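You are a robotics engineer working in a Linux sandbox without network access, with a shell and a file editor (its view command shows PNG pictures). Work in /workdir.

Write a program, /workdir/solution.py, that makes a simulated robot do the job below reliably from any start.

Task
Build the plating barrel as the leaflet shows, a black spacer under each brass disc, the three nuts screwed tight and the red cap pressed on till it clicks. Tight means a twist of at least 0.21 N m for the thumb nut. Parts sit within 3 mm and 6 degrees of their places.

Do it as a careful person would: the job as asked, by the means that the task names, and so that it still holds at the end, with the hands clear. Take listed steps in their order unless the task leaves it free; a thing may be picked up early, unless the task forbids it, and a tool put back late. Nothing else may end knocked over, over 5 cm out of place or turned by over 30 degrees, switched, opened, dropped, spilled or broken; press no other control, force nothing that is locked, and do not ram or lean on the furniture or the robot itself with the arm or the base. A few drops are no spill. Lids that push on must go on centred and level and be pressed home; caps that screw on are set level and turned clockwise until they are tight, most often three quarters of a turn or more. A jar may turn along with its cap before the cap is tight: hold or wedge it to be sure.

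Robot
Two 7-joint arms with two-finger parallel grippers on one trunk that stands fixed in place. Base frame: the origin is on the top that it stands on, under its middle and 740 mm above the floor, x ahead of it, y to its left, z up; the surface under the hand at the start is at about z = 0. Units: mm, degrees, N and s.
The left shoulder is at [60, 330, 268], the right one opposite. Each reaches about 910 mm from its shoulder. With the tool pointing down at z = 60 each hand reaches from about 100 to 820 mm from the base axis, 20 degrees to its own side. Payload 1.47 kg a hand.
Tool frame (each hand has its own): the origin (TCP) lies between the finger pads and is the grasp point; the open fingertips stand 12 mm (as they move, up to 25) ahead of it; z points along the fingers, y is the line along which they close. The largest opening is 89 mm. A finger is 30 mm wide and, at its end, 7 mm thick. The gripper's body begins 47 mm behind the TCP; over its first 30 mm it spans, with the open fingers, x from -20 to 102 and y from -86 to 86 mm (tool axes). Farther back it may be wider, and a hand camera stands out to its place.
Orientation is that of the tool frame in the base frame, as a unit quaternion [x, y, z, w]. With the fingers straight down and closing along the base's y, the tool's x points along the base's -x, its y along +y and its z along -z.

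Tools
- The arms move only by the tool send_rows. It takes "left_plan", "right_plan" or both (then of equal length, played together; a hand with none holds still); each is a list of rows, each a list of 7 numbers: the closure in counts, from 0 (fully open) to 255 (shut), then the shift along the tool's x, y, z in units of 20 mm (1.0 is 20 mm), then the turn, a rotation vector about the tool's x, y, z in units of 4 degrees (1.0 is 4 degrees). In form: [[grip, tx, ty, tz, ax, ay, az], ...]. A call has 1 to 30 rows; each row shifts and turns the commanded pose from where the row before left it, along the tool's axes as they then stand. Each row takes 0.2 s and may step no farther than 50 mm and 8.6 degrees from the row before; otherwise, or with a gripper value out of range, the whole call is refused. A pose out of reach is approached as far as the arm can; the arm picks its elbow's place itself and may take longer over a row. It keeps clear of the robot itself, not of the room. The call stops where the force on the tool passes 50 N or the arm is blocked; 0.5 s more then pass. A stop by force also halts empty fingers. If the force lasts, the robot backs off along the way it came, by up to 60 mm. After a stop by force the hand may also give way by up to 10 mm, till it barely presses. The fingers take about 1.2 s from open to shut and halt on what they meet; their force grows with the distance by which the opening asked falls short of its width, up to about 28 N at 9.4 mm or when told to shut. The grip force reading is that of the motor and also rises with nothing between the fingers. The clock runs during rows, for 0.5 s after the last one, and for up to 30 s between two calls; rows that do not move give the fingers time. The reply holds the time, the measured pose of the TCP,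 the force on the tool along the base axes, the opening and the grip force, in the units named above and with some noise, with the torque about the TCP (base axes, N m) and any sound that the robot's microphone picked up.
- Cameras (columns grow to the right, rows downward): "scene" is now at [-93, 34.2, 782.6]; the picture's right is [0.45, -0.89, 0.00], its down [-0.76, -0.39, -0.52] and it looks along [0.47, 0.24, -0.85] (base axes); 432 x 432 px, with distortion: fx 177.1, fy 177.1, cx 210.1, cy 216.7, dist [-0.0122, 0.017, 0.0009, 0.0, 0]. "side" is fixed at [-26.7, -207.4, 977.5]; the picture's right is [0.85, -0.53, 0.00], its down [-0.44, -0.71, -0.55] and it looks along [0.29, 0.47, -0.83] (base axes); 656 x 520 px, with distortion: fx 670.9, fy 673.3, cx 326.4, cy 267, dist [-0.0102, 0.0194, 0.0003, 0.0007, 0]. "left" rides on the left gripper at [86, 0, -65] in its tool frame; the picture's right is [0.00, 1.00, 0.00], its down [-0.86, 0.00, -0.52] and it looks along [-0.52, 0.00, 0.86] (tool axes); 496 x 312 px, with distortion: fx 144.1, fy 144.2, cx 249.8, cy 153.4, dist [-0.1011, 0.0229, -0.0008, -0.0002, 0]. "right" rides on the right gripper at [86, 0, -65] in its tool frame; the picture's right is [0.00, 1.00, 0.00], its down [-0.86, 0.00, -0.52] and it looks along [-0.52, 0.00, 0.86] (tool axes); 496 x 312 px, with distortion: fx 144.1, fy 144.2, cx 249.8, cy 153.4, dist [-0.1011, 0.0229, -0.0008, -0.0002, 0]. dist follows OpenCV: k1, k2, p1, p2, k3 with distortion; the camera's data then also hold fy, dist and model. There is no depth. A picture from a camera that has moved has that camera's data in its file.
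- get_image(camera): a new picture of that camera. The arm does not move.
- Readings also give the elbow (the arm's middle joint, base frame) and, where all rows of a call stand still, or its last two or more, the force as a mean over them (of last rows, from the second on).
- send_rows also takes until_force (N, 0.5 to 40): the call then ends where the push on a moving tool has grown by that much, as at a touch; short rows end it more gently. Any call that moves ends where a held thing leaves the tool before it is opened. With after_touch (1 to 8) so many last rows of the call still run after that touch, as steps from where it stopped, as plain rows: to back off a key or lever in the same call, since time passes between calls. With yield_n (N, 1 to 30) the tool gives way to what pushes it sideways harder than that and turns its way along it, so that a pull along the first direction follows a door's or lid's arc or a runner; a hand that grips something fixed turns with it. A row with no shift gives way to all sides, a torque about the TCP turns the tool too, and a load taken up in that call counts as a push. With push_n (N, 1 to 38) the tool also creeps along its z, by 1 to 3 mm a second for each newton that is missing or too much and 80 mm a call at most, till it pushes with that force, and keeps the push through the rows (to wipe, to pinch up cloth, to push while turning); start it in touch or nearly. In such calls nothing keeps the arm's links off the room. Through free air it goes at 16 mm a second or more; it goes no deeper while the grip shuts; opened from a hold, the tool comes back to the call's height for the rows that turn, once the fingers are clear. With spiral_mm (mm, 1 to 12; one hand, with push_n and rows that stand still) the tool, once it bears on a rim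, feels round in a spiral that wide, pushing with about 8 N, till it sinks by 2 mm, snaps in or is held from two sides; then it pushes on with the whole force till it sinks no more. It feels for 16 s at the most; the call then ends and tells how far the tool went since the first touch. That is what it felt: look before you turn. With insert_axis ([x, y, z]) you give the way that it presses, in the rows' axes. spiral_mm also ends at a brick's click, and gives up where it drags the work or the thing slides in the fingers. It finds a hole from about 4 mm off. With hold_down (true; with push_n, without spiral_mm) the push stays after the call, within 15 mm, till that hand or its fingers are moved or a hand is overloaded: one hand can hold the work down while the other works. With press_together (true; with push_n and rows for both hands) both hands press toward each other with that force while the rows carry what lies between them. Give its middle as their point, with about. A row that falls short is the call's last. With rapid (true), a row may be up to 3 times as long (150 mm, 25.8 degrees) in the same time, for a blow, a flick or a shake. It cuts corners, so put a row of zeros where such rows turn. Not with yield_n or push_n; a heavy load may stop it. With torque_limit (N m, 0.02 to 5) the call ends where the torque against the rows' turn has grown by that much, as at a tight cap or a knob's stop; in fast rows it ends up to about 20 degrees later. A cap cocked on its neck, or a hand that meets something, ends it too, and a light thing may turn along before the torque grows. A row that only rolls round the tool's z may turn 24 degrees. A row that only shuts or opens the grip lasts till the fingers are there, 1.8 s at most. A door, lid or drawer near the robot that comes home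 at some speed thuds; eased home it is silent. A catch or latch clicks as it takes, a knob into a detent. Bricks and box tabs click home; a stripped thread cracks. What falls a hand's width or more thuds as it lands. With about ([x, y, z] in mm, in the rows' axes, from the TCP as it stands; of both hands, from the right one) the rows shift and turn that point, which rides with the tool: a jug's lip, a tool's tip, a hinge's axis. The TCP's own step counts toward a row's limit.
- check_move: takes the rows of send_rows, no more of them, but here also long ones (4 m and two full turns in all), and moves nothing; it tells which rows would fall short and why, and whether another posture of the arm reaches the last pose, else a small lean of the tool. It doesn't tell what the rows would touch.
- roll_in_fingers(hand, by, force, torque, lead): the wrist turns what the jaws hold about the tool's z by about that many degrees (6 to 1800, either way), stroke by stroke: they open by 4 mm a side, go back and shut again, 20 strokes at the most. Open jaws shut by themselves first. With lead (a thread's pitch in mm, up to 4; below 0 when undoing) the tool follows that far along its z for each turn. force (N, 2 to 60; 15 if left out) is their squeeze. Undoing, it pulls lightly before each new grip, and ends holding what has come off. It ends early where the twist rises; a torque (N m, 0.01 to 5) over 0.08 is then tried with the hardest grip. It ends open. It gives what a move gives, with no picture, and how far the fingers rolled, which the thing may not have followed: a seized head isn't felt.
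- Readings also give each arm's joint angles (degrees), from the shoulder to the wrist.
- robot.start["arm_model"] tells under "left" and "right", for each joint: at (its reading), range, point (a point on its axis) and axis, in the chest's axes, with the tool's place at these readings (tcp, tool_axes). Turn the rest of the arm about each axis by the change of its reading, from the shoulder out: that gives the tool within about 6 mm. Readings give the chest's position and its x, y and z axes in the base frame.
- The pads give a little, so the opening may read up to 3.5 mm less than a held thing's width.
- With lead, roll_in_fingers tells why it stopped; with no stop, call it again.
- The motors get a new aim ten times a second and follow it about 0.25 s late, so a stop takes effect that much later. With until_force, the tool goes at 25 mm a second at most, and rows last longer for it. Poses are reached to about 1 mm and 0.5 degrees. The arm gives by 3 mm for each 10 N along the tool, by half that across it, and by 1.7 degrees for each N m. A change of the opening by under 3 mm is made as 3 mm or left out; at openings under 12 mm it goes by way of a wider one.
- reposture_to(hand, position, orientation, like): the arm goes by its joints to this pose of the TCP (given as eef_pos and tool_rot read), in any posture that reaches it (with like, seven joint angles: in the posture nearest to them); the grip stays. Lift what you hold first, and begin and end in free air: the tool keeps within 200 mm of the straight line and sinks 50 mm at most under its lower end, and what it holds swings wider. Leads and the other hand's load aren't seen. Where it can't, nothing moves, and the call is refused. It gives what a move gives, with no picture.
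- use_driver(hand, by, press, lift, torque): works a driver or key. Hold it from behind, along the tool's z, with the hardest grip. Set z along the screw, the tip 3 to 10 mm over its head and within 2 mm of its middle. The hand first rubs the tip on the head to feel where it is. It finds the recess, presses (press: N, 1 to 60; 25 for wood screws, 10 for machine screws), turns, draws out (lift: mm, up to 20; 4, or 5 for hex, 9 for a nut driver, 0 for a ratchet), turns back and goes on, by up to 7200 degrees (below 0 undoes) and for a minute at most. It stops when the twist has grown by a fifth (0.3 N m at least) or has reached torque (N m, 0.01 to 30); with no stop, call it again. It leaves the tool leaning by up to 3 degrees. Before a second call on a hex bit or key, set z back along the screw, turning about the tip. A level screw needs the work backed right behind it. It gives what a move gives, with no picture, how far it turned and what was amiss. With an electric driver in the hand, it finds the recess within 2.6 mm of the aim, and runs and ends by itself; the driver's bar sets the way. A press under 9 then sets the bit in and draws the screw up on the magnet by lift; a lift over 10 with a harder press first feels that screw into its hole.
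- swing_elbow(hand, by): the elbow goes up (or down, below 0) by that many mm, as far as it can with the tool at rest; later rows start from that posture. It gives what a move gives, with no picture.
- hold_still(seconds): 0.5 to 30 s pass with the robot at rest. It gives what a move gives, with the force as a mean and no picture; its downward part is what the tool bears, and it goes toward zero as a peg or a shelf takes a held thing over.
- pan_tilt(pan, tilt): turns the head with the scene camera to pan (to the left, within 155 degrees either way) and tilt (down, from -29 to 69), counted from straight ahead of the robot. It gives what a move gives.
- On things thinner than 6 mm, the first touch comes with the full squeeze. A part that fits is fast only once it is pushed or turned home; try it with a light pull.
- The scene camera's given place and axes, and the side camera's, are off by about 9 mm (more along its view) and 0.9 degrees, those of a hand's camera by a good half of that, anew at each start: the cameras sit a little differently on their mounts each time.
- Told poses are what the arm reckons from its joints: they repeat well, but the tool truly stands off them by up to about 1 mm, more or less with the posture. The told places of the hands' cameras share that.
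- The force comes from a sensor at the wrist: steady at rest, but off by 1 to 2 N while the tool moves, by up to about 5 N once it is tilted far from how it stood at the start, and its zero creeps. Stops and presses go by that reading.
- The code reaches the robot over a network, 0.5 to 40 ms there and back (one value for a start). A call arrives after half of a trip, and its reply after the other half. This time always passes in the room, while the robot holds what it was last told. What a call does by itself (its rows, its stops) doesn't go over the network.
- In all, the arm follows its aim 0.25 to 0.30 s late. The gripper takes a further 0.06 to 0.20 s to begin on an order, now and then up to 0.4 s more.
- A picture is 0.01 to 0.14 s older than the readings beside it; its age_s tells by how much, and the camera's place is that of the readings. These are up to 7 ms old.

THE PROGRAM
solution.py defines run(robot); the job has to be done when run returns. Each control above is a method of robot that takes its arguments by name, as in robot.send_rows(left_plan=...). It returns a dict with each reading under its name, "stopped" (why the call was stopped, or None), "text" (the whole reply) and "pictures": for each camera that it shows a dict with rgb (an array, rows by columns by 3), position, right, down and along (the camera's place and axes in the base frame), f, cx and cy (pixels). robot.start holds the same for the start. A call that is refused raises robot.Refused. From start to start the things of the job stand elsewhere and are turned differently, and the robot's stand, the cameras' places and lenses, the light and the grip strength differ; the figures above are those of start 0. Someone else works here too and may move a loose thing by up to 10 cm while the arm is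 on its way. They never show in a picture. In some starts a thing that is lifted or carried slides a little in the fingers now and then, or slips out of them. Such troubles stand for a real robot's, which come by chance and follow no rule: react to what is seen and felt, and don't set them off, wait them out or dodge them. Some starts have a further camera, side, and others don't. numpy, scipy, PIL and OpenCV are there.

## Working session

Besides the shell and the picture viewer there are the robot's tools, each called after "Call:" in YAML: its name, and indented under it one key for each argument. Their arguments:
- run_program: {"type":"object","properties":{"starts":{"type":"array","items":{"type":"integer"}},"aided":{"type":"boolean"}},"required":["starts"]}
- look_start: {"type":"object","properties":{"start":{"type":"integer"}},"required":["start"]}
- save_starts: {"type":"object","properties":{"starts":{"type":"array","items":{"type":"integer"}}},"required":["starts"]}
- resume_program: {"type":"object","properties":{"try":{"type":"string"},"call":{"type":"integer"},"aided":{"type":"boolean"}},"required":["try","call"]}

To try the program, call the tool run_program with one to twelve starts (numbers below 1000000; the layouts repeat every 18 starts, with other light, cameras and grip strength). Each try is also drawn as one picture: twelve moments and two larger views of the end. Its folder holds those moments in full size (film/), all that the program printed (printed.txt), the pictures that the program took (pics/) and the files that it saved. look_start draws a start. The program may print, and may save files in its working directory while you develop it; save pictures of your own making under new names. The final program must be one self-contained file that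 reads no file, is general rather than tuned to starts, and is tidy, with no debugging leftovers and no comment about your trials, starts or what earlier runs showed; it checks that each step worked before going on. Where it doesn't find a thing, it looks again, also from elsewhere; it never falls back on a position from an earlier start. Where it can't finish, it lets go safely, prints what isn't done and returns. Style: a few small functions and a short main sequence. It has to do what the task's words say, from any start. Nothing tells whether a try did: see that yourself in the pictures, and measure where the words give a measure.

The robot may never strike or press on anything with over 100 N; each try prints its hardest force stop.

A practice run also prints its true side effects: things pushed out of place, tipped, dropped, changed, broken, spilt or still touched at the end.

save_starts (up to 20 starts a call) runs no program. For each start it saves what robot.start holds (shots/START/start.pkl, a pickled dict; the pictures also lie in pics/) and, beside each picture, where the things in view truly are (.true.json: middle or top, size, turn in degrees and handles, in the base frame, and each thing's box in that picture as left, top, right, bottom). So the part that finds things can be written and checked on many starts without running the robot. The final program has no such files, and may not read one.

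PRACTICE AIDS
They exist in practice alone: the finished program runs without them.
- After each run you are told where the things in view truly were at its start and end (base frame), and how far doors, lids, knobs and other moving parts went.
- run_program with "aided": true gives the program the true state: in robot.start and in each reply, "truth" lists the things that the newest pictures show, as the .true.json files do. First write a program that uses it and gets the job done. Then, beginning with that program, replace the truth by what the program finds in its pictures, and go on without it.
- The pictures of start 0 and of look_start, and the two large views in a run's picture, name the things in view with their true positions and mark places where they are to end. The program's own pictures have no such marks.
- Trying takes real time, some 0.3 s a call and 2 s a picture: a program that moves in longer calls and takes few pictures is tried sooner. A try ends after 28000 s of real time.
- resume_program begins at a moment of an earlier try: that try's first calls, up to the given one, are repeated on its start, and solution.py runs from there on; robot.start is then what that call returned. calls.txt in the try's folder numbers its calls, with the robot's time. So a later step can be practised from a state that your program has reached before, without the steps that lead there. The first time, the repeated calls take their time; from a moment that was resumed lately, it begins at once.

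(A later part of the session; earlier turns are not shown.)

View /workdir/view/a.png

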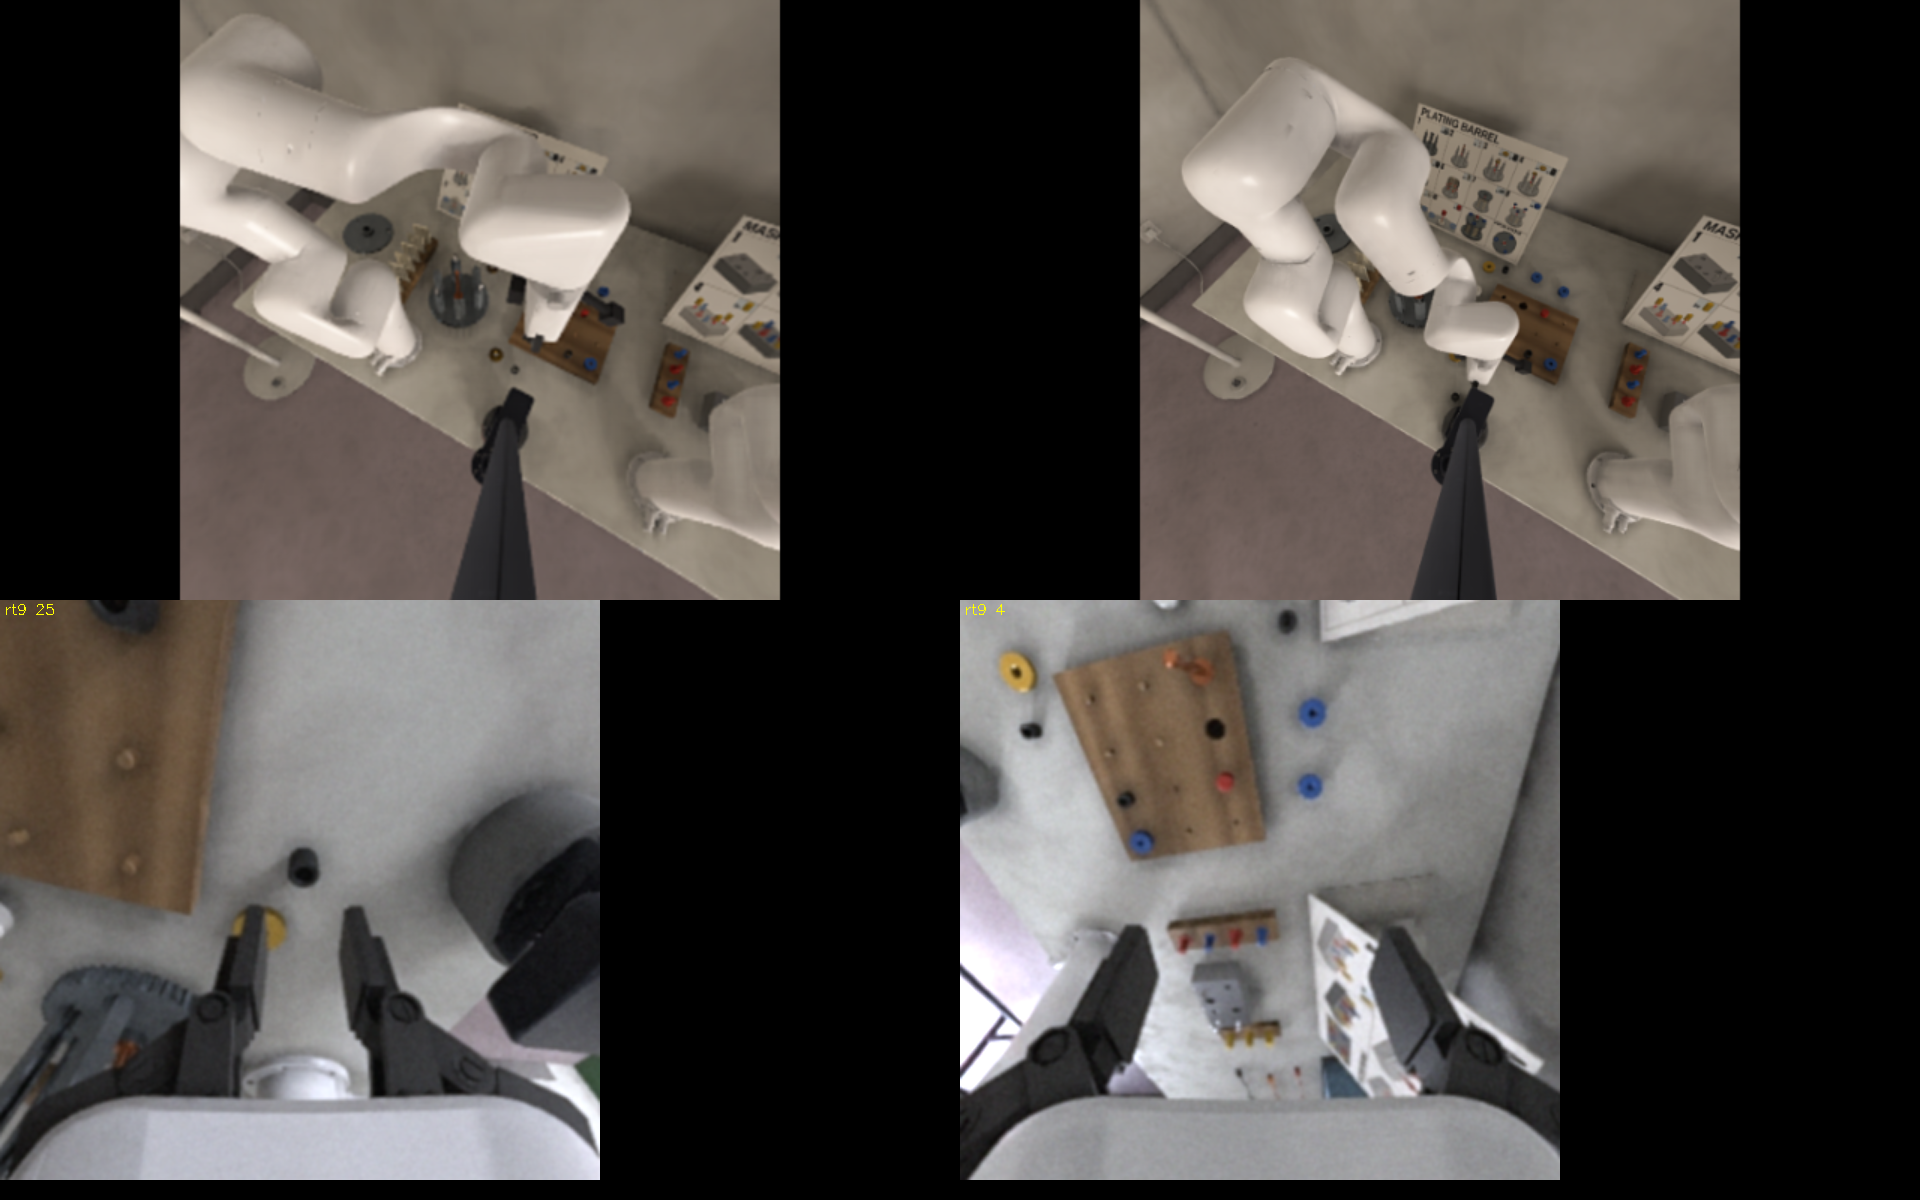

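```bash
cd /workdir && wc -l src/*.py dev/*.py && cat src/10_head.py src/20_arm.py src/30_picture.py
```

```text
   45 src/10_head.py
  102 src/20_arm.py
  135 src/30_picture.py
   66 src/35_shapes.py
  182 src/40_bench.py
   60 src/50_plan.py
  135 src/60_handle.py
   42 src/70_steps.py
   11 src/90_main.py
   68 dev/ba.py
   35 dev/base0.py
    6 dev/build.py
   11 dev/data.py
   38 dev/exp.py
   24 dev/geo.py
   69 dev/hooks.py
   35 dev/kin.py
   45 dev/lib.py
   15 dev/mk.py
   18 dev/mock.py
   62 dev/mot.py
   22 dev/t1.py
   28 dev/t10.py
   17 dev/t11.py
   22 dev/t12.py
   21 dev/t13.py
   26 dev/t14.py
    7 dev/t15.py
   12 dev/t16.py
   21 dev/t17.py
   13 dev/t18.py
   18 dev/t19.py
   46 dev/t2.py
   10 dev/t3.py
   15 dev/t4.py
   11 dev/t5.py
   26 dev/t6.py
   26 dev/t7.py
   19 dev/t8.py
   18 dev/t9.py
 1582 total
from collections import namedtuple
from itertools import product

import cv2
import numpy as np
from scipy.ndimage import map_coordinates
from scipy.optimize import least_squares
from scipy.spatial.transform import Rotation

UP = np.array([0.0, 0.0, 1.0])
TRAVEL = 290


class Trouble(Exception):
    """A step did not work out."""


def wrap(angle, period=360):
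    return (angle + period / 2) % period - period / 2


def unit(angle):
    angle = np.radians(angle)
    return np.stack([np.cos(angle), np.sin(angle), 0 * angle], -1)


def bearing(vector):
    return np.degrees(np.arctan2(vector[..., 1], vector[..., 0]))


def flat(vector):
    return np.hypot(vector[..., 0], vector[..., 1])


def at_height(point, z):
    return np.array([point[0], point[1], z], float)


def turn(vector):
    return Rotation.from_rotvec(vector, degrees=True).as_matrix()


def pointing(heading, lean=0):
    """Tool axes with the fingers down, the camera toward `heading` and the wrist leaning that way."""
    return np.array([unit(heading), unit(heading - 90), -UP]).T @ turn([0, -lean, 0])
class Arm:
    """One arm: its latest readings, its kinematics and its plain moves."""

    def __init__(self, robot, side):
        model, chest = robot.start["arm_model"][side], np.array(robot.start["chest position"])
        self.robot, self.side, self.grip = robot, side, 0.0
        self.zero, self.limits, self.axes = (np.array(model[key], float) for key in ("at", "range", "axis"))
        self.pivots, self.tcp = model["point"] + chest, model["tcp"] + chest
        self.tool, self.shoulder = np.array(model["tool_axes"]).T, self.pivots[0]
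        self.outward = np.sign(self.shoulder[1])
        self.mount = np.zeros(6)
        self.note(robot.start)

    def note(self, reply):
        self.pos, quat, self.joints, self.opening, self.force, self.torque = (
            np.array(reply[f"{self.side}_{key}"], float)
            for key in ("eef_pos", "tool_rot", "joint angles", "opening", "contact_force", "torque"))
        self.rot = Rotation.from_quat(quat).as_matrix()
        return reply

    def forward(self, joints):
        rot, shift = np.eye(3), np.zeros(3)
        for pivot, step in zip(self.pivots, turn(self.axes * (joints - self.zero)[:, None])):
            rot, shift = rot @ step, shift + rot @ (pivot - step @ pivot)
        return rot @ self.tcp + shift, rot @ self.tool

    def posture(self, pos, rot):
        """Elbow-up joint angles for a tool pose, or None."""
        wrist = pos - 247 * rot[:, 2] - self.shoulder
        upper, fore, span = 297.7, 351.2, np.hypot(flat(wrist) - 76, wrist[2])
        if not 130 < span < 645:
            return None
        rise = np.arctan2(wrist[2], flat(wrist) - 76) + np.arccos((upper**2 + span**2 - fore**2) / (2 * upper * span))
        lift = 79.8 - np.degrees(rise)
        bend = 202.9 - np.degrees(np.arccos((upper**2 + fore**2 - span**2) / (2 * upper * fore)))
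        roll = self.outward * wrap(bearing(rot[:, 0]) - bearing(wrist))
        low, high = self.limits[:, 0] + 1.5, self.limits[:, 1] - 1.5
        seed = np.clip([-self.outward * bearing(wrist), lift, 0, bend, 0, 180 - bend - lift, roll], low + 1, high - 1)

        def miss(joints):
            there, axes = self.forward(joints)
            return np.r_[there - pos, 200 * (axes - rot).ravel(), 0.01 * joints[2]]

        found = least_squares(miss, seed, bounds=(low, high), max_nfev=30, xtol=1e-4)
        return found.x if np.linalg.norm(found.fun[:12]) < 1 else None

    def rolled(self, pos, roll):
        """Upright tool axes at a place, with the last joint at about `roll`."""
        return pointing(bearing(pos - self.shoulder) + self.outward * np.clip(roll, -150, 150))

    def fly(self, pos, rot, splits=2):
        """Go through free air by the joints, in legs that keep near the straight line; False if it can't."""
        goal = self.posture(pos, rot)
        if goal is None:
            return False
        via, middle = (self.pos + pos) / 2, self.forward((self.joints + goal) / 2)[0]
        if splits and (np.linalg.norm(middle - via) > 170 or middle[0] > max(pos[0], self.pos[0], 440) + 10):
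            out = via - self.shoulder
            via = via + unit(bearing(out)) * max(0, 230 - flat(out))
            if self.fly(via, self.rolled(via, (self.joints[6] + goal[6]) / 2), splits - 1):
                return self.fly(pos, rot, splits - 1)
        try:
            reply = self.note(self.robot.reposture_to(
                hand=self.side, position=pos.tolist(), like=goal.tolist(),
                orientation=Rotation.from_matrix(rot).as_quat().tolist()))
        except self.robot.Refused:
            return False
        return not reply["stopped"]

    def rows(self, pos, rot=None, step=45):
        """Rows of at most `step` mm along the straight line to a pose."""
        spin = np.zeros(3) if rot is None else Rotation.from_matrix(self.rot.T @ rot).as_rotvec(degrees=True)
        way = self.rot.T @ (pos - self.pos)
        count = int(np.clip(np.ceil(max(np.linalg.norm(way) / step, np.linalg.norm(spin) / 8)), 1, 30))
        return [[self.grip, *(way @ turn(spin * i / count) / count / 20).tolist(), *(spin / count / 4).tolist()]
                for i in range(count)]

    def send(self, rows, **options):
        return self.note(self.robot.send_rows(**{f"{self.side}_plan": rows}, **options))

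    def slide(self, pos, rot=None, step=45, **options):
        return self.send(self.rows(pos, rot, step), **options)

    def can_slide(self, pos):
        return "fall short" not in self.robot.check_move(**{f"{self.side}_plan": self.rows(pos, step=15)})["text"]

    def fingers(self, opening):
        """Open to so many mm; 0 squeezes as hard as the gripper can."""
        self.grip = float(np.clip((88.8 - opening) / 0.35, 0, 255)) if opening else 255.0
        self.send([[self.grip, 0, 0, 0, 0, 0, 0]])

    def look(self):
        return Picture(self, self.robot.get_image(camera=self.side)["pictures"][self.side])

    def rise(self, z=TRAVEL):
        if self.pos[2] < z - 5:
            self.slide(at_height(self.pos, z))

    def park(self):
        self.rise()
        rest = at_height(self.shoulder + 400 * unit(75 * self.outward), TRAVEL)
        return self.fly(rest, self.rolled(rest, self.joints[6]))
LIGHT, YELLOW, BLUE, RED, WARM = np.array(
    [[1 / 3, 1 / 3, 1 / 3], [-0.4, 1.4, -1], [-1, 0, 1], [1, -1.5, 0.5], [1, 0, -1]], np.float32)


class Picture:
    """A hand camera's picture: its colours are scaled so that the bench's grey is (1, 1, 1)."""

    def __init__(self, arm, data):
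        self.arm, self.data = arm, data
        self.told = Rotation.from_matrix(np.array([data["right"], data["down"], data["along"]]).T).as_matrix()
        colours = np.log(cv2.GaussianBlur(np.asarray(data["rgb"], np.float32), (0, 0), 0.6) + 6)
        some = colours[::3, ::3].reshape(-1, 3)
        grey = np.median(some - some.mean(1, keepdims=True), 0)
        some = colours[:170:2, 100:400:2].reshape(-1, 3)
        for _ in range(3):
            grey = np.median(some[np.argsort(np.ptp(some - grey, axis=1))[:len(some) // 4]], 0)
        self.colours = np.exp(colours - grey)

    def camera(self):
        """The camera's place and axes, corrected by what is known of its mount."""
        return self.data["position"] + self.told @ self.arm.mount[:3], self.told @ turn(self.arm.mount[3:])

    def project(self, points):
        eye, axes = self.camera()
        seen = (points - eye) @ axes
        x, y = (np.clip(seen[..., i] / np.maximum(seen[..., 2], 1), -4, 4) for i in (0, 1))
        k1, k2, p1, p2, k3 = self.data["dist"]
        r2 = x * x + y * y
        gain = 1 + r2 * (k1 + r2 * (k2 + r2 * k3))
        column = self.data["cx"] + self.data["f"] * (x * gain + 2 * p1 * x * y + p2 * (r2 + 2 * x * x))
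        row = self.data["cy"] + self.data["fy"] * (y * gain + 2 * p2 * x * y + p1 * (r2 + 2 * y * y))
        return np.stack([column, row], -1) - 0.5

    def sample(self, pixels, channel, rows=182):
        """A colour channel at these pixels; NaN outside the picture and where the fingers begin."""
        grid = pixels.reshape(-1, pixels.shape[-2], 2).astype(np.float32)
        values = cv2.remap(self.colours[:rows] @ channel, grid, None, cv2.INTER_CUBIC, borderValue=np.nan)
        return values.reshape(pixels.shape[:-1])


def ring(radius, z, sign, foot=None, centre=(0, 0)):
    """Edge points, as rows of: x, y, z, outward bearing, sign of the inside's contrast, z of the wall's foot."""
    angles = np.linspace(0, 360, int(np.clip(2.5 * radius, 16, 72)), endpoint=False)
    return np.array([[*(centre + radius * unit(a)[:2]), z, a, sign, z if foot is None else foot] for a in angles])


def side(start, end, z, sign, count, foot=None):
    """Edge points along a line that has the inside on its left."""
    start, end = np.array(start, float), np.array(end, float)
    return np.array([[*(start + (end - start) * (i + 1) / (count + 1)), z, bearing(end - start) - 90, sign,
                      z if foot is None else foot] for i in range(count)])


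def placed(shape, pose):
    """Edge points turned by pose[3] and moved to pose[:3]."""
    shape = shape + [0, 0, 0, pose[3], 0, pose[2]]
    shape[:, :3] = shape[:, :3] @ turn(pose[3] * UP).T + pose[:3]
    return shape


def outline(picture, shape, pose):
    """Where the edge points lie in the picture, and the outward normals there."""
    shape = placed(shape, pose)
    facing = np.sum((picture.camera()[0] - shape[:, :3]) * unit(shape[:, 3]), 1) > 0
    points = np.c_[shape[:, :2], np.where(facing, shape[:, 5], shape[:, 2])]
    pixels = picture.project(points)
    along = picture.project(points + unit(shape[:, 3] + 90) / 10) - pixels
    return pixels, np.c_[-along[:, 1], along[:, 0]] / (flat(along)[:, None] + 1e-9)


def contrast(step, shape):
    return np.nan_to_num(np.where(shape[:, 4] == 0, abs(step), step * shape[:, 4]))


def search(pictures, shape, channel, pose, reach, yaws=(0,)):
    """The pose within `reach` mm, at one of the turns, whose outline meets the most contrast; and that contrast."""
    steps = np.linspace(-reach, reach, 2 * min(reach, 12) + 1)
    shifts = np.stack(np.meshgrid(steps, steps, 0, 0), -1).reshape(-1, 4)
    scores = np.zeros((len(yaws), len(shifts)))
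    for picture in pictures:
        for score, yaw in zip(scores, yaws):
            start = pose + [0, 0, 0, yaw]
            pixels, normals = outline(picture, shape, start)
            rates = np.array([outline(picture, shape, start + shift)[0] - pixels for shift in np.eye(4)[:2]])
            pixels = pixels + np.einsum("si,ipk->spk", shifts[:, :2], np.clip(rates, -3, 3))
            step = picture.sample(pixels - normals, channel) - picture.sample(pixels + normals, channel)
            score += np.tanh(contrast(step, shape) / 0.2).mean(1) / len(pictures)
    yaw, shift = np.unravel_index(scores.argmax(), scores.shape)
    return pose + shifts[shift] + [0, 0, 0, yaws[yaw]], scores.max()


def edges(picture, shape, channel, pose, reach):
    """The strongest edge near each outline point: its pixel, the normal there and a weight."""
    pixels, normals = outline(picture, shape, pose)
    steps = np.arange(-reach - 0.5, reach + 0.51, 0.125)
    profile = picture.sample(pixels + steps[:, None, None] * normals, channel)
    slope = contrast(profile[:-8] - profile[8:], shape)
    best = slope.argmax(0)
    weight = np.clip(slope.max(0) / 0.06, 0, 1) * (best > 0) * (best < len(slope) - 1)
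    return pixels + steps[4 + best, None] * normals, normals, weight


def misfit(pictures, shape, pose, found):
    return np.concatenate([weight * np.sum((outline(picture, shape, pose)[0] - pixels) * normals, 1)
                           for picture, (pixels, normals, weight) in zip(pictures, found)])


def fit(pictures, shape, channel, pose, free=(0, 1)):
    """Refine the free entries of a pose (x, y, z, yaw) by the edges; also the share of the outline that agrees."""
    basis = np.eye(4)[list(free)]
    for reach in (2.5, 2, 1.5):
        found = [edges(picture, shape, channel, pose, reach) for picture in pictures]
        change = least_squares(lambda x: np.r_[misfit(pictures, shape, pose + x @ basis, found), x / 50],
                               np.zeros(len(basis)), loss="cauchy", f_scale=0.4, xtol=1e-3, ftol=1e-4).x
        pose = pose + change @ basis
    weights = np.concatenate([weight for _, _, weight in found])
    return pose, np.mean(weights * (abs(misfit(pictures, shape, pose, found)) < 0.7))


def calibrate(arm, pictures, shape, pose):
    """Find how the hand's camera sits on its mount from several pictures of the wheel; gives the wheel's pose."""
    poses = [fit([picture], shape, LIGHT, search([picture], shape, LIGHT, pose, 14, (-4, 0, 4))[0], (0, 1, 3))[0]
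             for picture in pictures]
    for reach in (2.5, 2, 1.5, 1.5):
        found = [edges(picture, shape, LIGHT, start, reach) for picture, start in zip(pictures, poses)]

        def residuals(x):
            arm.mount = x[3:]
            return np.r_[misfit(pictures, shape, np.insert(x[:3], 2, 0), found), x[3:6] / 8, x[6:]]

        best = least_squares(residuals, np.r_[np.delete(pose, 2), arm.mount], loss="soft_l1" if reach > 2 else "cauchy",
                             f_scale=0.4, xtol=1e-4, ftol=1e-4).x
        arm.mount, pose = best[3:], np.insert(best[:3], 2, 0)
        poses = [pose] * len(pictures)
    return pose
```

```bash
cd /workdir && cat src/35_shapes.py src/40_bench.py
```

```text
def box(length, width, z, sign, foot=None):
    corners = np.array([[1, 1], [-1, 1], [-1, -1], [1, -1], [1, 1]]) * [length / 2, width / 2]
    return np.vstack([side(a, b, z, sign, int(max(2, flat(b - a) / 7)), foot) for a, b in zip(corners, corners[1:])])


def copies(shape, angles):
    return np.vstack([placed(shape, np.array([0, 0, 0, angle])) for angle in angles])


def slot(filled):
    """The tops of the two half posts beside the wheel's slot on the x axis, and of a panel between them."""
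    corners = [(45.4, 26.2), (45.4, 19), (48.4, 19), (48.4, 25.7), (56, 25.7), (56, 19.2), (58.5, 19.2), (58.5, 33.8)]
    half = np.vstack([side(a, b, 107.5, sign, count) for a, b, sign, count
                      in zip(corners, corners[1:], (0, 0, 1, 1, 1, 0, 0), (3, 1, 2, 3, 2, 1, 5))])
    if filled:
        half = np.vstack([half[half[:, 4] == 0], side((54.4, 0), (54.4, 20), 106, 1, 3), side((49.6, 20), (49.6, 0), 106, 1, 3)])
    return np.vstack([half, half * [1, -1, 1, -1, 1, 1]])


def wheel_shape(filled=()):
    return np.vstack([copies(slot(angle in filled), [angle]) for angle in SLOTS] + [ring(80.5, 16, -1)])


SLOTS, STUDS, RACK_SLOTS = range(30, 360, 60), range(0, 360, 120), range(-85, 86, 34)
HUB = np.vstack([ring(15, 26, 1), ring(5.5, 26, -1), ring(5.5, 26, -1)])
PLATE = np.vstack([ring(76, 10, -1, 0)[::2], ring(19, 24, 1)[::2], ring(10, 24, -1)])
PANEL = box(48, 5, 90, 1)

Kind = namedtuple("Kind", "solids shape channel width tips period", defaults=(None, LIGHT, 0, 0, 15))
KINDS = {  # solids: half length, half width, rounding, top; tips: height of the fingertips in a grip
    "mast": Kind([(0, 0, 52, 900)]),
    "base": Kind([(0, 0, 72, 300)]),
    "leaflet": Kind([(0, 215, 0, 275)], np.vstack([side((0, 210), (0, -210), 3, 1, 40), side((0, -210), (14, -210), 3, 1, 4),
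                                                   side((14, 210), (0, 210), 3, 1, 4)])),
    "tray": Kind([(115, 95, 0, 18)], box(230, 190, 18, 1), WARM),
    "rack": Kind([(35, 108, 0, 30)], box(70, 216, 30, 1), WARM),
    "wheel": Kind([(0, 0, 81, 16), (0, 0, 68, 131), (0, 0, 10, 160)], np.vstack([wheel_shape(), HUB]), period=120),
    "plate": Kind([(0, 0, 76, 10), (0, 0, 19, 24)], np.vstack([PLATE, copies(ring(5, 10, -1, centre=(61.5, 0)), STUDS)]),
                  LIGHT, 37.5, 11.5, 120),
    "panel": Kind([(24, 2.5, 0, 90)], PANEL, LIGHT, 4.8, 76, 180),
    "rod": Kind([(0, 0, 12, 14), (0, 0, 5, 131)], ring(5, 131, 1), RED, 10, 104),
    "spacer": Kind([(0, 0, 9, 16)], ring(9, 16, -1, 0), LIGHT, 18, 2.5),
    "disc": Kind([(0, 0, 18, 8)], np.vstack([ring(18, 8, 1, 0), ring(5.5, 8, -1)]), YELLOW, 36, 1),
    "nut": Kind([(0, 0, 15, 16)], ring(15, 16, 1, 0), BLUE, 29.6, 3.5),
    "bush": Kind([(0, 0, 16, 22)], np.vstack([ring(16, 22, 1, 18), ring(5.5, 22, -1)]), LIGHT, 32, 14),
    "cap": Kind([(0, 0, 9.5, 20)], ring(9.5, 20, 1, 0), RED, 18.8, 7),
}


class Thing:
    """Something on the bench, with the pose (x, y, z, yaw) of its foot."""

    def __init__(self, name, pose):
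        self.name, self.kind, self.pose = name, KINDS[name], np.array(pose, float)
        self.shape = self.kind.shape

    def at(self, x, y, z=0, yaw=0):
        """A pose given in the thing's own frame."""
        return self.pose + [*(turn(self.pose[3] * UP) @ [x, y, z]), yaw]

    def distance(self, points):
        local = (points - self.pose[:3]) @ turn(self.pose[3] * UP)
        if self.name == "leaflet":  # it leans back by 30 degrees on a stand
            local[..., 0] = np.minimum(local[..., 0] * 0.866 - local[..., 2] * 0.5, 0)
        return np.min([np.hypot(np.maximum(flat(np.maximum(abs(local[..., :2]) - [x, y], 0)) - rounding, 0),
                                np.maximum(local[..., 2] - top, 0)) for x, y, rounding, top in self.kind.solids], 0)
GRID = np.stack(np.meshgrid(np.arange(-100, 660, 2), np.arange(-760, 900, 2), indexing="ij"), -1).astype(np.float32)
GROUND = np.dstack([GRID, 0 * GRID[..., 0]])
OVERVIEW = {  # bearing and distance from the shoulder, and turn of the camera
    "left": ((45, 330, 0), (0, 320, 0), (-45, 380, 0), (-50, 520, 130), (-40, 260, 130), (40, 260, 130)),
    "right": ((0, 320, 0), (45, 380, 0), (35, 420, 130), (50, 260, 130))}


def edge_field(pictures, z, channel, soft=0.08):
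    """The edges at height z seen from above, averaged over the pictures: what lies at other heights blurs away."""
    total, weights = np.zeros(GRID.shape, np.float32), np.full(GRID.shape[:2], 0.2, np.float32)
    for picture in pictures:
        eye = picture.camera()[0]
        weight = np.clip(1.6 - flat(GRID - eye[:2]) / eye[2], 0, 1)
        left, top, width, height = cv2.boundingRect(np.uint8(weight > 0))
        part = np.s_[top:top + height, left:left + width]
        pixels = picture.project(GROUND[part] + z * UP).astype(np.float32)
        view = cv2.remap(np.log(picture.colours[:182]) @ channel, pixels, None, cv2.INTER_LINEAR, borderValue=np.nan)
        slope = np.dstack(np.gradient(cv2.GaussianBlur(view, (3, 3), 0)))
        weight = weight[part] * np.isfinite(flat(slope))
        total[part] += np.nan_to_num(slope * (weight / np.hypot(flat(slope), soft))[..., None])
        weights[part] += weight
    return total / weights[..., None]


def match(field, shape, yaws=(0,)):
    """For each place on the bench, how well the shape fits there, and its best turn."""
    scores = []
    for yaw in yaws:
        turned = placed(shape, np.array([0, 0, 0, yaw]))
        cells = np.rint(turned[:, :2] / 2).astype(int)
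        half = abs(cells).max()
        kernel = np.zeros((2 * half + 1, 2 * half + 1, 2), np.float32)
        np.add.at(kernel, tuple((cells + half).T), -unit(turned[:, 3])[:, :2] * turned[:, 4:5] / len(shape))
        scores.append(sum(cv2.filter2D(field[..., i], -1, kernel[..., i], borderType=cv2.BORDER_CONSTANT) for i in (0, 1)))
    return np.max(scores, 0), np.array(yaws)[np.argmax(scores, 0)]


def peaks(scores, yaws, count, apart):
    """The best poses (x, y, 0, yaw), each with its score."""
    found = []
    for _ in range(count):
        cell = np.unravel_index(scores.argmax(), scores.shape)
        found.append((np.array([*GRID[cell], 0, yaws[cell]], float), scores[cell]))
        scores = np.where(flat(GRID - GRID[cell]) < apart, -1, scores)
    return found


def clearance(points, things):
    return np.min([thing.distance(points) for thing in things], 0)


def nearest_views(pictures, pose, count):
    return sorted(pictures, key=lambda picture: flat(picture.project(pose[:3]) - [248, 95]))[:count]


def spot_slate(pictures, name, shape, allowed=True):
    """The wheel or the end plate: the slate-coloured disc whose details fit best; and its score."""
    scores, yaws = match(edge_field(pictures, 12, WARM + LIGHT / 3, 0.04), np.vstack([ring(78, 0, -1), ring(82, 0, -1)]))
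    pose, score = max((search([picture], shape, LIGHT, pose, 18, range(0, 120, 4))
                       for pose, _ in peaks(np.where(allowed, scores, -1), yaws, 3, 100)
                       for picture in nearest_views(pictures, pose, 2)), key=lambda found: found[1])
    return Thing(name, pose), score


def turned_to_stud(pictures, pose):
    """Of the wheel's two poses, the one with a bright stud on its x axis."""
    wheel = Thing("wheel", pose)
    feet = np.array([wheel.at(*61.5 * unit(angle)[:2], 109)[:3] for angle in range(0, 360, 60)])
    light = np.array([picture.sample(picture.project(feet), LIGHT) for picture in pictures])
    return wheel.at(0, 0, 0, 60 * (np.nanmean(light[:, 1::2]) > np.nanmean(light[:, ::2])))


def spot(pictures, name, z, allowed=True, count=1, yaws=(0,)):
    """The likeliest things of a kind with their feet at height z, each with its score."""
    kind = KINDS[name]
    field = edge_field(pictures, z + kind.shape[:, [2, 5]].mean(), kind.channel)
    scores, turns = match(field, kind.shape, yaws)
    return [(Thing(name, pose + [0, 0, z, 0]), score)
            for pose, score in peaks(np.where(allowed, scores, -1), turns, count, max(25, 1.5 * flat(kind.shape).max()))]


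def spot_rack(pictures, allowed=True):
    """The rack, by its wood and the row of panels in it."""
    row = np.vstack([placed(PANEL, [0, y, 0, 0]) for y in RACK_SLOTS])
    wood, tops = edge_field(pictures, 30, WARM), edge_field(pictures, 98, LIGHT)
    yaws = np.arange(0, 180, 3)
    scores = np.array([match(wood, KINDS["rack"].shape, [yaw])[0] + match(tops, row, [yaw])[0] for yaw in yaws])
    pose, score = peaks(np.where(allowed, scores.max(0) / 2, -1), yaws[scores.argmax(0)], 1, 1)[0]
    return Thing("rack", pose), score


class Bench:
    """The two arms and all that is known to stand in their way."""

    def __init__(self, robot):
        self.arms = [Arm(robot, "left"), Arm(robot, "right")]
        self.things = [Thing("mast", [0, 0, 0, 0])] + [Thing("base", [*arm.shoulder[:2], 0, 0]) for arm in self.arms]
        self.working = self.arms[1]

    def named(self, name):
        return [thing for thing in self.things if thing.name == name]

    def other(self, arm):
        return self.arms[arm is self.arms[0]]

    def use(self, arm):
        if arm is not self.working and not self.working.park():
            raise Trouble(f"the {self.working.side} arm cannot get out of the way")
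        self.working = arm

    def free(self, room):
        """The grid cells that are so far from every known thing."""
        return clearance(GROUND, self.things) > room

    def overview(self):
        pictures = []
        for arm in self.arms:
            self.use(arm)
            arm.rise()
            for direction, radius, roll in OVERVIEW[arm.side]:
                if arm.fly(at_height(arm.shoulder + radius * unit(direction), TRAVEL), pointing(direction + roll)):
                    pictures.append(arm.look())
        return pictures

    def circle(self, arm, centre):
        """Pictures of the wheel from all round."""
        self.use(arm)
        pictures, away = [], unit(bearing(centre - self.other(arm).shoulder))
        for roll, z, back in ((135, 190, 40), (45, 190, 40), (0, 250, 86), (-45, 190, 40), (-135, 190, 40)):
            for shift in (0, 50, 100):
                heading = bearing(centre - arm.shoulder) + roll
                out = centre - back * unit(heading) + shift * away - arm.shoulder
                pos = at_height(arm.shoulder + unit(bearing(out)) * np.clip(flat(out), 180, 660), z)
                if arm.fly(pos, pointing(heading)):
                    pictures.append(arm.look())
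                    break
        arm.rise()
        return pictures

    def add(self, name, found, least, count=1):
        things = [thing for thing, score in sorted(found, key=lambda one: -one[1])[:count] if score > least]
        if len(things) < count:
            raise Trouble(f"not found: {name}")
        self.things += things
        return things[0]

    def survey(self):
        """Find everything, and calibrate the hand cameras on the wheel."""
        pictures = self.overview()
        self.wheel = self.add("wheel", [spot_slate(pictures, "wheel", KINDS["wheel"].shape)], 0.25)
        for arm in self.arms[::-1]:
            close = self.circle(arm, self.wheel.pose[:3])
            self.wheel.pose = turned_to_stud(close, calibrate(arm, close, self.wheel.shape, self.wheel.pose))
            pictures += close
        self.find_furnishings(pictures)
        for name, count in (("nut", 3), ("disc", 3), ("bush", 1), ("spacer", 3)):
            self.add(name, self.spot_parts(pictures, name, count), 0.3, count)

    def find_furnishings(self, pictures):
        tray = self.add("tray", spot(pictures, "tray", 0, self.free(60), yaws=range(0, 180, 3)), 0.3)
        rack = self.add("rack", [spot_rack(pictures, self.free(20))], 0.2)
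        self.add("plate", [spot_slate(pictures, "plate", KINDS["plate"].shape, self.free(60))], 0.2)
        self.things += [Thing("panel", rack.at(0, y, 8)) for y in RACK_SLOTS]
        self.things += [leaflet for leaflet, score in spot(pictures, "leaflet", 0, self.free(15) & (GRID[..., 0] > 300), 2,
                                                           range(-25, 26)) if score > 0.38]
        cap = spot(pictures, "cap", 18, self.on(tray))[0][0]
        tray.pose[3] += 180 * ((cap.pose - tray.pose)[:3] @ unit(tray.pose[3] + 90) < 0)
        self.things += [Thing("rod", tray.at(-84, 62, 9)), Thing("cap", tray.at(28, 62, 18))]

    def on(self, tray):
        return tray.distance(GROUND) == 0

    def spot_parts(self, pictures, name, count, near=True):
        """Small parts of a kind, on the bench or on the tray."""
        tray = self.named("tray")[0]
        bore = flat(GRID - tray.at(-28, 62)[:2]) < 16
        others = [thing for thing in self.things if thing is not tray]
        free = near & (clearance(GROUND, others) > KINDS[name].width / 2)
        levels = [(0, ~self.on(tray)), (18, self.on(tray) & ~bore)] + [(6, bore)] * (name == "bush")
        kit = self.named("wheel") + self.named("rack") + [tray]
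        return [(thing, score - clearance(thing.pose[:3], kit) / 1500)
                for z, where in levels for thing, score in spot(pictures, name, z, free & where, count + 3)]
```

```bash
cd /workdir && cat src/50_plan.py src/60_handle.py src/70_steps.py src/90_main.py
```

```text
Plan = namedtuple("Plan", "cost arm thing heading lean")


def gripper(opening):
    """Points on the underside of the gripper and its camera, in the tool frame."""
    half = opening / 2
    fingers = [(15, half, 25), (15, half + 7, 25), (15, half + 13, 14), (15, half + 13, -22),
               (8, 52 + 0.42 * opening, -35 - 0.35 * opening), (30, 50, -85), (30, 45, -260)]
    body = [(-50, 30, -260), (-58, 18, -131), (-58, 18, -75), (-27, 45, -75), (-20, 50, -47), (20, 50, -47), (30, 45, -85),
            (55, 15, -100), (73, 15, -72), (90, 15, -62), (110, 15, -92), (50, 30, -170), (50, 30, -260)]
    fingers, body = (np.vstack([np.linspace(a, b, 2 + int(np.linalg.norm(np.subtract(a, b)) / 8))
                                for a, b in zip(corners, corners[1:])]) for corners in (fingers, body))
    return np.vstack([fingers * [x, y, 1] for x in np.linspace(-1, 1, 5) for y in (-1, 1)]
                     + [body * [1, y, 1] for y in np.linspace(-1, 1, 7)])


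def grasp(thing, heading, lean=0):
    """The tool's pose with the fingers on a thing; a leaning tool holds it near the pads' lower corners."""
    rot = pointing(heading, lean)
    lowest = 25 * np.cos(np.radians(lean)) + 15 * abs(np.sin(np.radians(lean)))
    return at_height(thing.pose[:3] - rot @ [8 * np.sign(lean), 0, 20], thing.pose[2] + thing.kind.tips + lowest), rot


def plans(bench, thing, arms, leans=(0,)):
    """The ways to have the fingers on a thing where it stands, or is to stand; the best first."""
    body, found = gripper(thing.kind.width + 14), []
    near = [other for other in bench.things if 0.5 < other.distance(thing.pose[:3]) < 300]
    for arm, lean, heading in product(arms, leans, thing.pose[3] + np.arange(0, 360, thing.kind.period)):
        pos, rot = grasp(thing, heading, lean)
        wrist = pos - 247 * rot[:, 2] - arm.shoulder
        roll, span = wrap(heading - bearing(wrist)), np.hypot(flat(wrist) - 76, wrist[2])
        if span > 103 and flat(wrist) < 660 and abs(roll) < 155:
            points = pos + body @ rot.T
            room = min(clearance(points, near).min(), flat(points - bench.other(arm).shoulder).min() - 127)
            strain = abs(roll) / 60 + max(0, 125 - span) / 10 + max(0, flat(wrist) - 540) / 40 + abs(lean) / 15
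            if room > 2:
                found.append(Plan(strain + max(0, 14 - room) / 2 + (arm is not bench.working), arm, thing, heading, lean))
    return sorted(found, key=lambda plan: plan.cost)


def hover(bench, options, opening=None):
    """Fly to above the first of the plans that the arm can really get down to."""
    for plan in options[:10]:
        pos, rot = grasp(plan.thing, plan.heading, plan.lean)
        bench.use(plan.arm)
        plan.arm.rise()
        if opening:
            plan.arm.fingers(opening)
        if plan.arm.fly(at_height(pos, TRAVEL), rot) and plan.arm.can_slide(pos):
            return plan
    raise Trouble("out of reach")


def free_spots(bench, name, start):
    """Roomy places amid the kit to set a part down, the handiest first."""
    ys = [thing.pose[1] for thing in bench.things if thing.name in ("tray", "rack", "wheel")]
    spots = np.array([[x, y, 0] for x in range(100, 470, 15) for y in np.arange(min(ys) - 60, max(ys) + 150, 15)])
    room = np.minimum(clearance(spots, bench.things), clearance(spots, bench.named("base")) - 90)
    order = np.argsort(flat(spots - start) / 20 - np.minimum(room, 60))
    return [Thing(name, [*spots[i], 0]) for i in order[:40] if room[i] > 35]
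FEEL = [(0, 0), (1.3, 0), (-1.3, 0), (0, 1.3), (0, -1.3), (2.6, 0), (-2.6, 0), (1.5, 1.5), (-1.5, -1.5), (1.5, -1.5),
        (-1.5, 1.5), (0, 2.6), (0, -2.6)]


class Hold:
    """A thing between the fingers, and how it sits there."""

    def __init__(self, arm, thing, lean):
        self.arm, self.thing, self.lean, self.width = arm, thing, lean, float(arm.opening)
        self.offset = (thing.pose[:3] - arm.pos) @ arm.rot * [1, 0, 1]
        self.twist = wrap(thing.pose[3] - bearing(arm.rot[:, 0]), 120) * (thing.name == "plate")

    def pose(self):
        return np.array([*(self.arm.pos + self.arm.rot @ self.offset), bearing(self.arm.rot[:, 0]) + self.twist])

    def tool(self, pose, z=None):
        """The tool's pose that puts the thing at a pose, or at height z above it."""
        rot = pointing(pose[3] - self.twist, self.lean)
        return at_height(pose, pose[2] if z is None else z) - rot @ self.offset, rot

    def check(self):
        if self.arm.opening < self.width - 2.5:
            raise Trouble(f"the {self.thing.name} has slipped out of the fingers")

    def release(self):
        self.arm.fingers(max(14, self.width + 9))
        self.arm.slide(self.arm.pos + 20 * UP, step=10)


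def lower(arm, pos, speed=25, force=6):
    """Go down gently; False if something is in the way."""
    for _ in range(4):
        count = min(np.linalg.norm(pos - arm.pos) / (speed / 5) / 30, 4)
        if arm.slide(arm.pos + (pos - arm.pos) / max(count, 1), step=speed / 5, until_force=force)["stopped"]:
            return False
        if count <= 1:
            break
    return True


def locate(thing, pictures, reach=14):
    """Bring a thing's pose up to date; False if the pictures don't show it there."""
    turning = thing.kind.period > 15
    pose, score = search(pictures, thing.shape, thing.kind.channel, thing.pose, reach, (-4, -2, 0, 2, 4) if turning else (0,))
    pose, support = fit(pictures, thing.shape, thing.kind.channel, pose, (0, 1, 3) if turning else (0, 1))
    if support > 0.15:
        thing.pose = pose
    return support > 0.15


def pick(bench, options):
    _, arm, thing, heading, lean = hover(bench, options, options[0].thing.kind.width + 14)
    arm.slide(grasp(thing, heading, lean)[0] + 55 * UP, step=30)
    turned = thing.pose[3]
    if not locate(thing, [arm.look()]):
        raise Trouble(f"the {thing.name} is not where it was")
    pos, rot = grasp(thing, heading + thing.pose[3] - turned, lean)
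    arm.slide(pos + 36 * UP, rot, step=10)
    if not lower(arm, pos):
        raise Trouble(f"something is in the way of the fingers at the {thing.name}")
    arm.fingers(0)
    if abs(arm.opening - thing.kind.width) > 2:
        arm.fingers(thing.kind.width + 14)
        raise Trouble(f"missed the {thing.name}")
    hold = Hold(arm, thing, lean)
    bench.things.remove(thing)
    arm.slide(arm.pos + 40 * UP, step=8)
    arm.look()
    arm.rise()
    hold.check()
    return hold


def set_aside(bench, hold, arms):
    """Stand the part where one of these arms can take it upright."""
    options = [plan for spot in free_spots(bench, hold.thing.name, hold.arm.pos) if plans(bench, spot, arms)
               for plan in plans(bench, spot, [hold.arm], [hold.lean])[:1]]
    plan = hover(bench, options)
    pose = plan.thing.pose + [0, 0, 0, plan.heading]
    hold.arm.slide(*hold.tool(pose, 25), step=30)
    lower(hold.arm, hold.tool(pose, 0.5)[0], 12)
    hold.check()
    bench.things.append(Thing(hold.thing.name, pose))
    hold.release()


def fetch(bench, name, place):
    """Get a part into a hand and above its place (x, y, z, yaw) on the wheel; gives the hold and the place as turned."""
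    for _ in range(3):
        goal = Thing(name, bench.wheel.at(*place))
        onward = {plan.arm: plan.cost for plan in plans(bench, goal, bench.arms)[::-1]}
        leans = (0, 20, -20, 35, -35) if name in ("spacer", "disc", "nut", "bush") else (0,)
        options = [plan for thing in bench.named(name) for plan in plans(bench, thing, bench.arms, leans)]
        options.sort(key=lambda plan: plan.cost + (12 if plan.lean else onward.get(plan.arm, 12)))
        if not options or not onward:
            raise Trouble(f"no way to bring the {name}")
        hold = pick(bench, options)
        if hold.arm in onward and not hold.lean:
            plan = hover(bench, plans(bench, goal, [hold.arm]))
            hold.check()
            return hold, (*place[:3], plan.heading - bench.wheel.pose[3])
        set_aside(bench, hold, list(onward))
    raise Trouble(f"no way to bring the {name}")


def sight(bench, hold, place, z):
    """Come down to height z above the place and see exactly where the wheel is."""
    hold.arm.slide(at_height(hold.arm.pos, z), step=30)
    picture = hold.arm.look()
    if not locate(bench.wheel, [picture]):
        raise Trouble("the wheel is not where it was")
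    hold.check()
    return picture, bench.wheel.at(*place)


def enter(hold, pose, rim, depth=5):
    """Bring the thing's foot in past a rim at that height, feeling about for the way in."""
    for shift in FEEL:
        aim = pose + [*(hold.arm.rot @ [*shift, 0]), 0]
        hold.arm.slide(*hold.tool(aim, rim + 4), step=15)
        if lower(hold.arm, hold.tool(aim, rim - depth)[0], 7, 4):
            return aim
        hold.arm.slide(hold.tool(aim, rim + 4)[0], step=5)
        hold.check()
    raise Trouble(f"the {hold.thing.name} will not go in")


def seat(hold, pose):
    """Lower the thing to its pose and let go."""
    lower(hold.arm, hold.tool(pose, pose[2] + 3)[0], 25, 8)
    lower(hold.arm, hold.tool(pose, pose[2] - 0.5)[0], 7, 5)
    hold.check()
    if hold.pose()[2] > pose[2] + 2:
        raise Trouble(f"the {hold.thing.name} will not go home")
    hold.release()
def rod_top(bench, picture):
    """Where the top of the rod is; it can lean a little in the hub."""
    pose = search([picture], KINDS["rod"].shape, RED, bench.wheel.at(0, 0, 16), 6)[0]
    pose = fit([picture], KINDS["rod"].shape, RED, pose)[0]
    return bench.wheel.pose[:2]


def fit_rod(bench):
    hold, place = fetch(bench, "rod", (0, 0, 16, 0))
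    sight(bench, hold, place, TRAVEL)
    hold.arm.slide(*hold.tool(bench.wheel.at(*place), 150))
    pose = enter(hold, sight(bench, hold, place, 190)[1], 26)
    seat(hold, pose)
    bench.wheel.shape = wheel_shape()


def thread(bench, name, z):
    """Slip a spacer or a disc over the rod, as far down as the hand can follow it."""
    hold, place = fetch(bench, name, (0, 0, max(z, 78.5), 0))
    picture, pose = sight(bench, hold, place, 220)
    pose[:2] = rod_top(bench, picture)
    seat(hold, enter(hold, pose, 147))
    hold.arm.rise(200)
    hold.arm.look()


def fit_panel(bench, angle, filled):
    hold, place = fetch(bench, "panel", (*52 * unit(angle)[:2], 16, angle + 90))
    seat(hold, enter(hold, sight(bench, hold, place, 255)[1], 107.5))
    bench.wheel.shape = wheel_shape(filled)
    hold.arm.rise(200)
    hold.arm.look()


def fit_plate(bench):
    hold, place = fetch(bench, "plate", (0, 0, 107.5, 0))
    hold.arm.slide(at_height(hold.arm.pos, 200), step=30)
    hold.arm.look()
    seat(hold, enter(hold, bench.wheel.at(*place), 131))
    bench.wheel.shape = np.vstack([placed(PLATE, [0, 0, 107.5, 0]), copies(ring(4, 131, 1, centre=(61.5, 0)), STUDS)])
    hold.arm.rise(200)
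    hold.arm.look()
def run(robot):
    bench = Bench(robot)
    bench.survey()
    fit_rod(bench)
    for layer in range(3):
        thread(bench, "spacer", 30 + 24 * layer)
        thread(bench, "disc", 46 + 24 * layer)
    for count, angle in enumerate(SLOTS, 1):
        fit_panel(bench, angle, SLOTS[:count])
    fit_plate(bench)
    bench.working.park()
```

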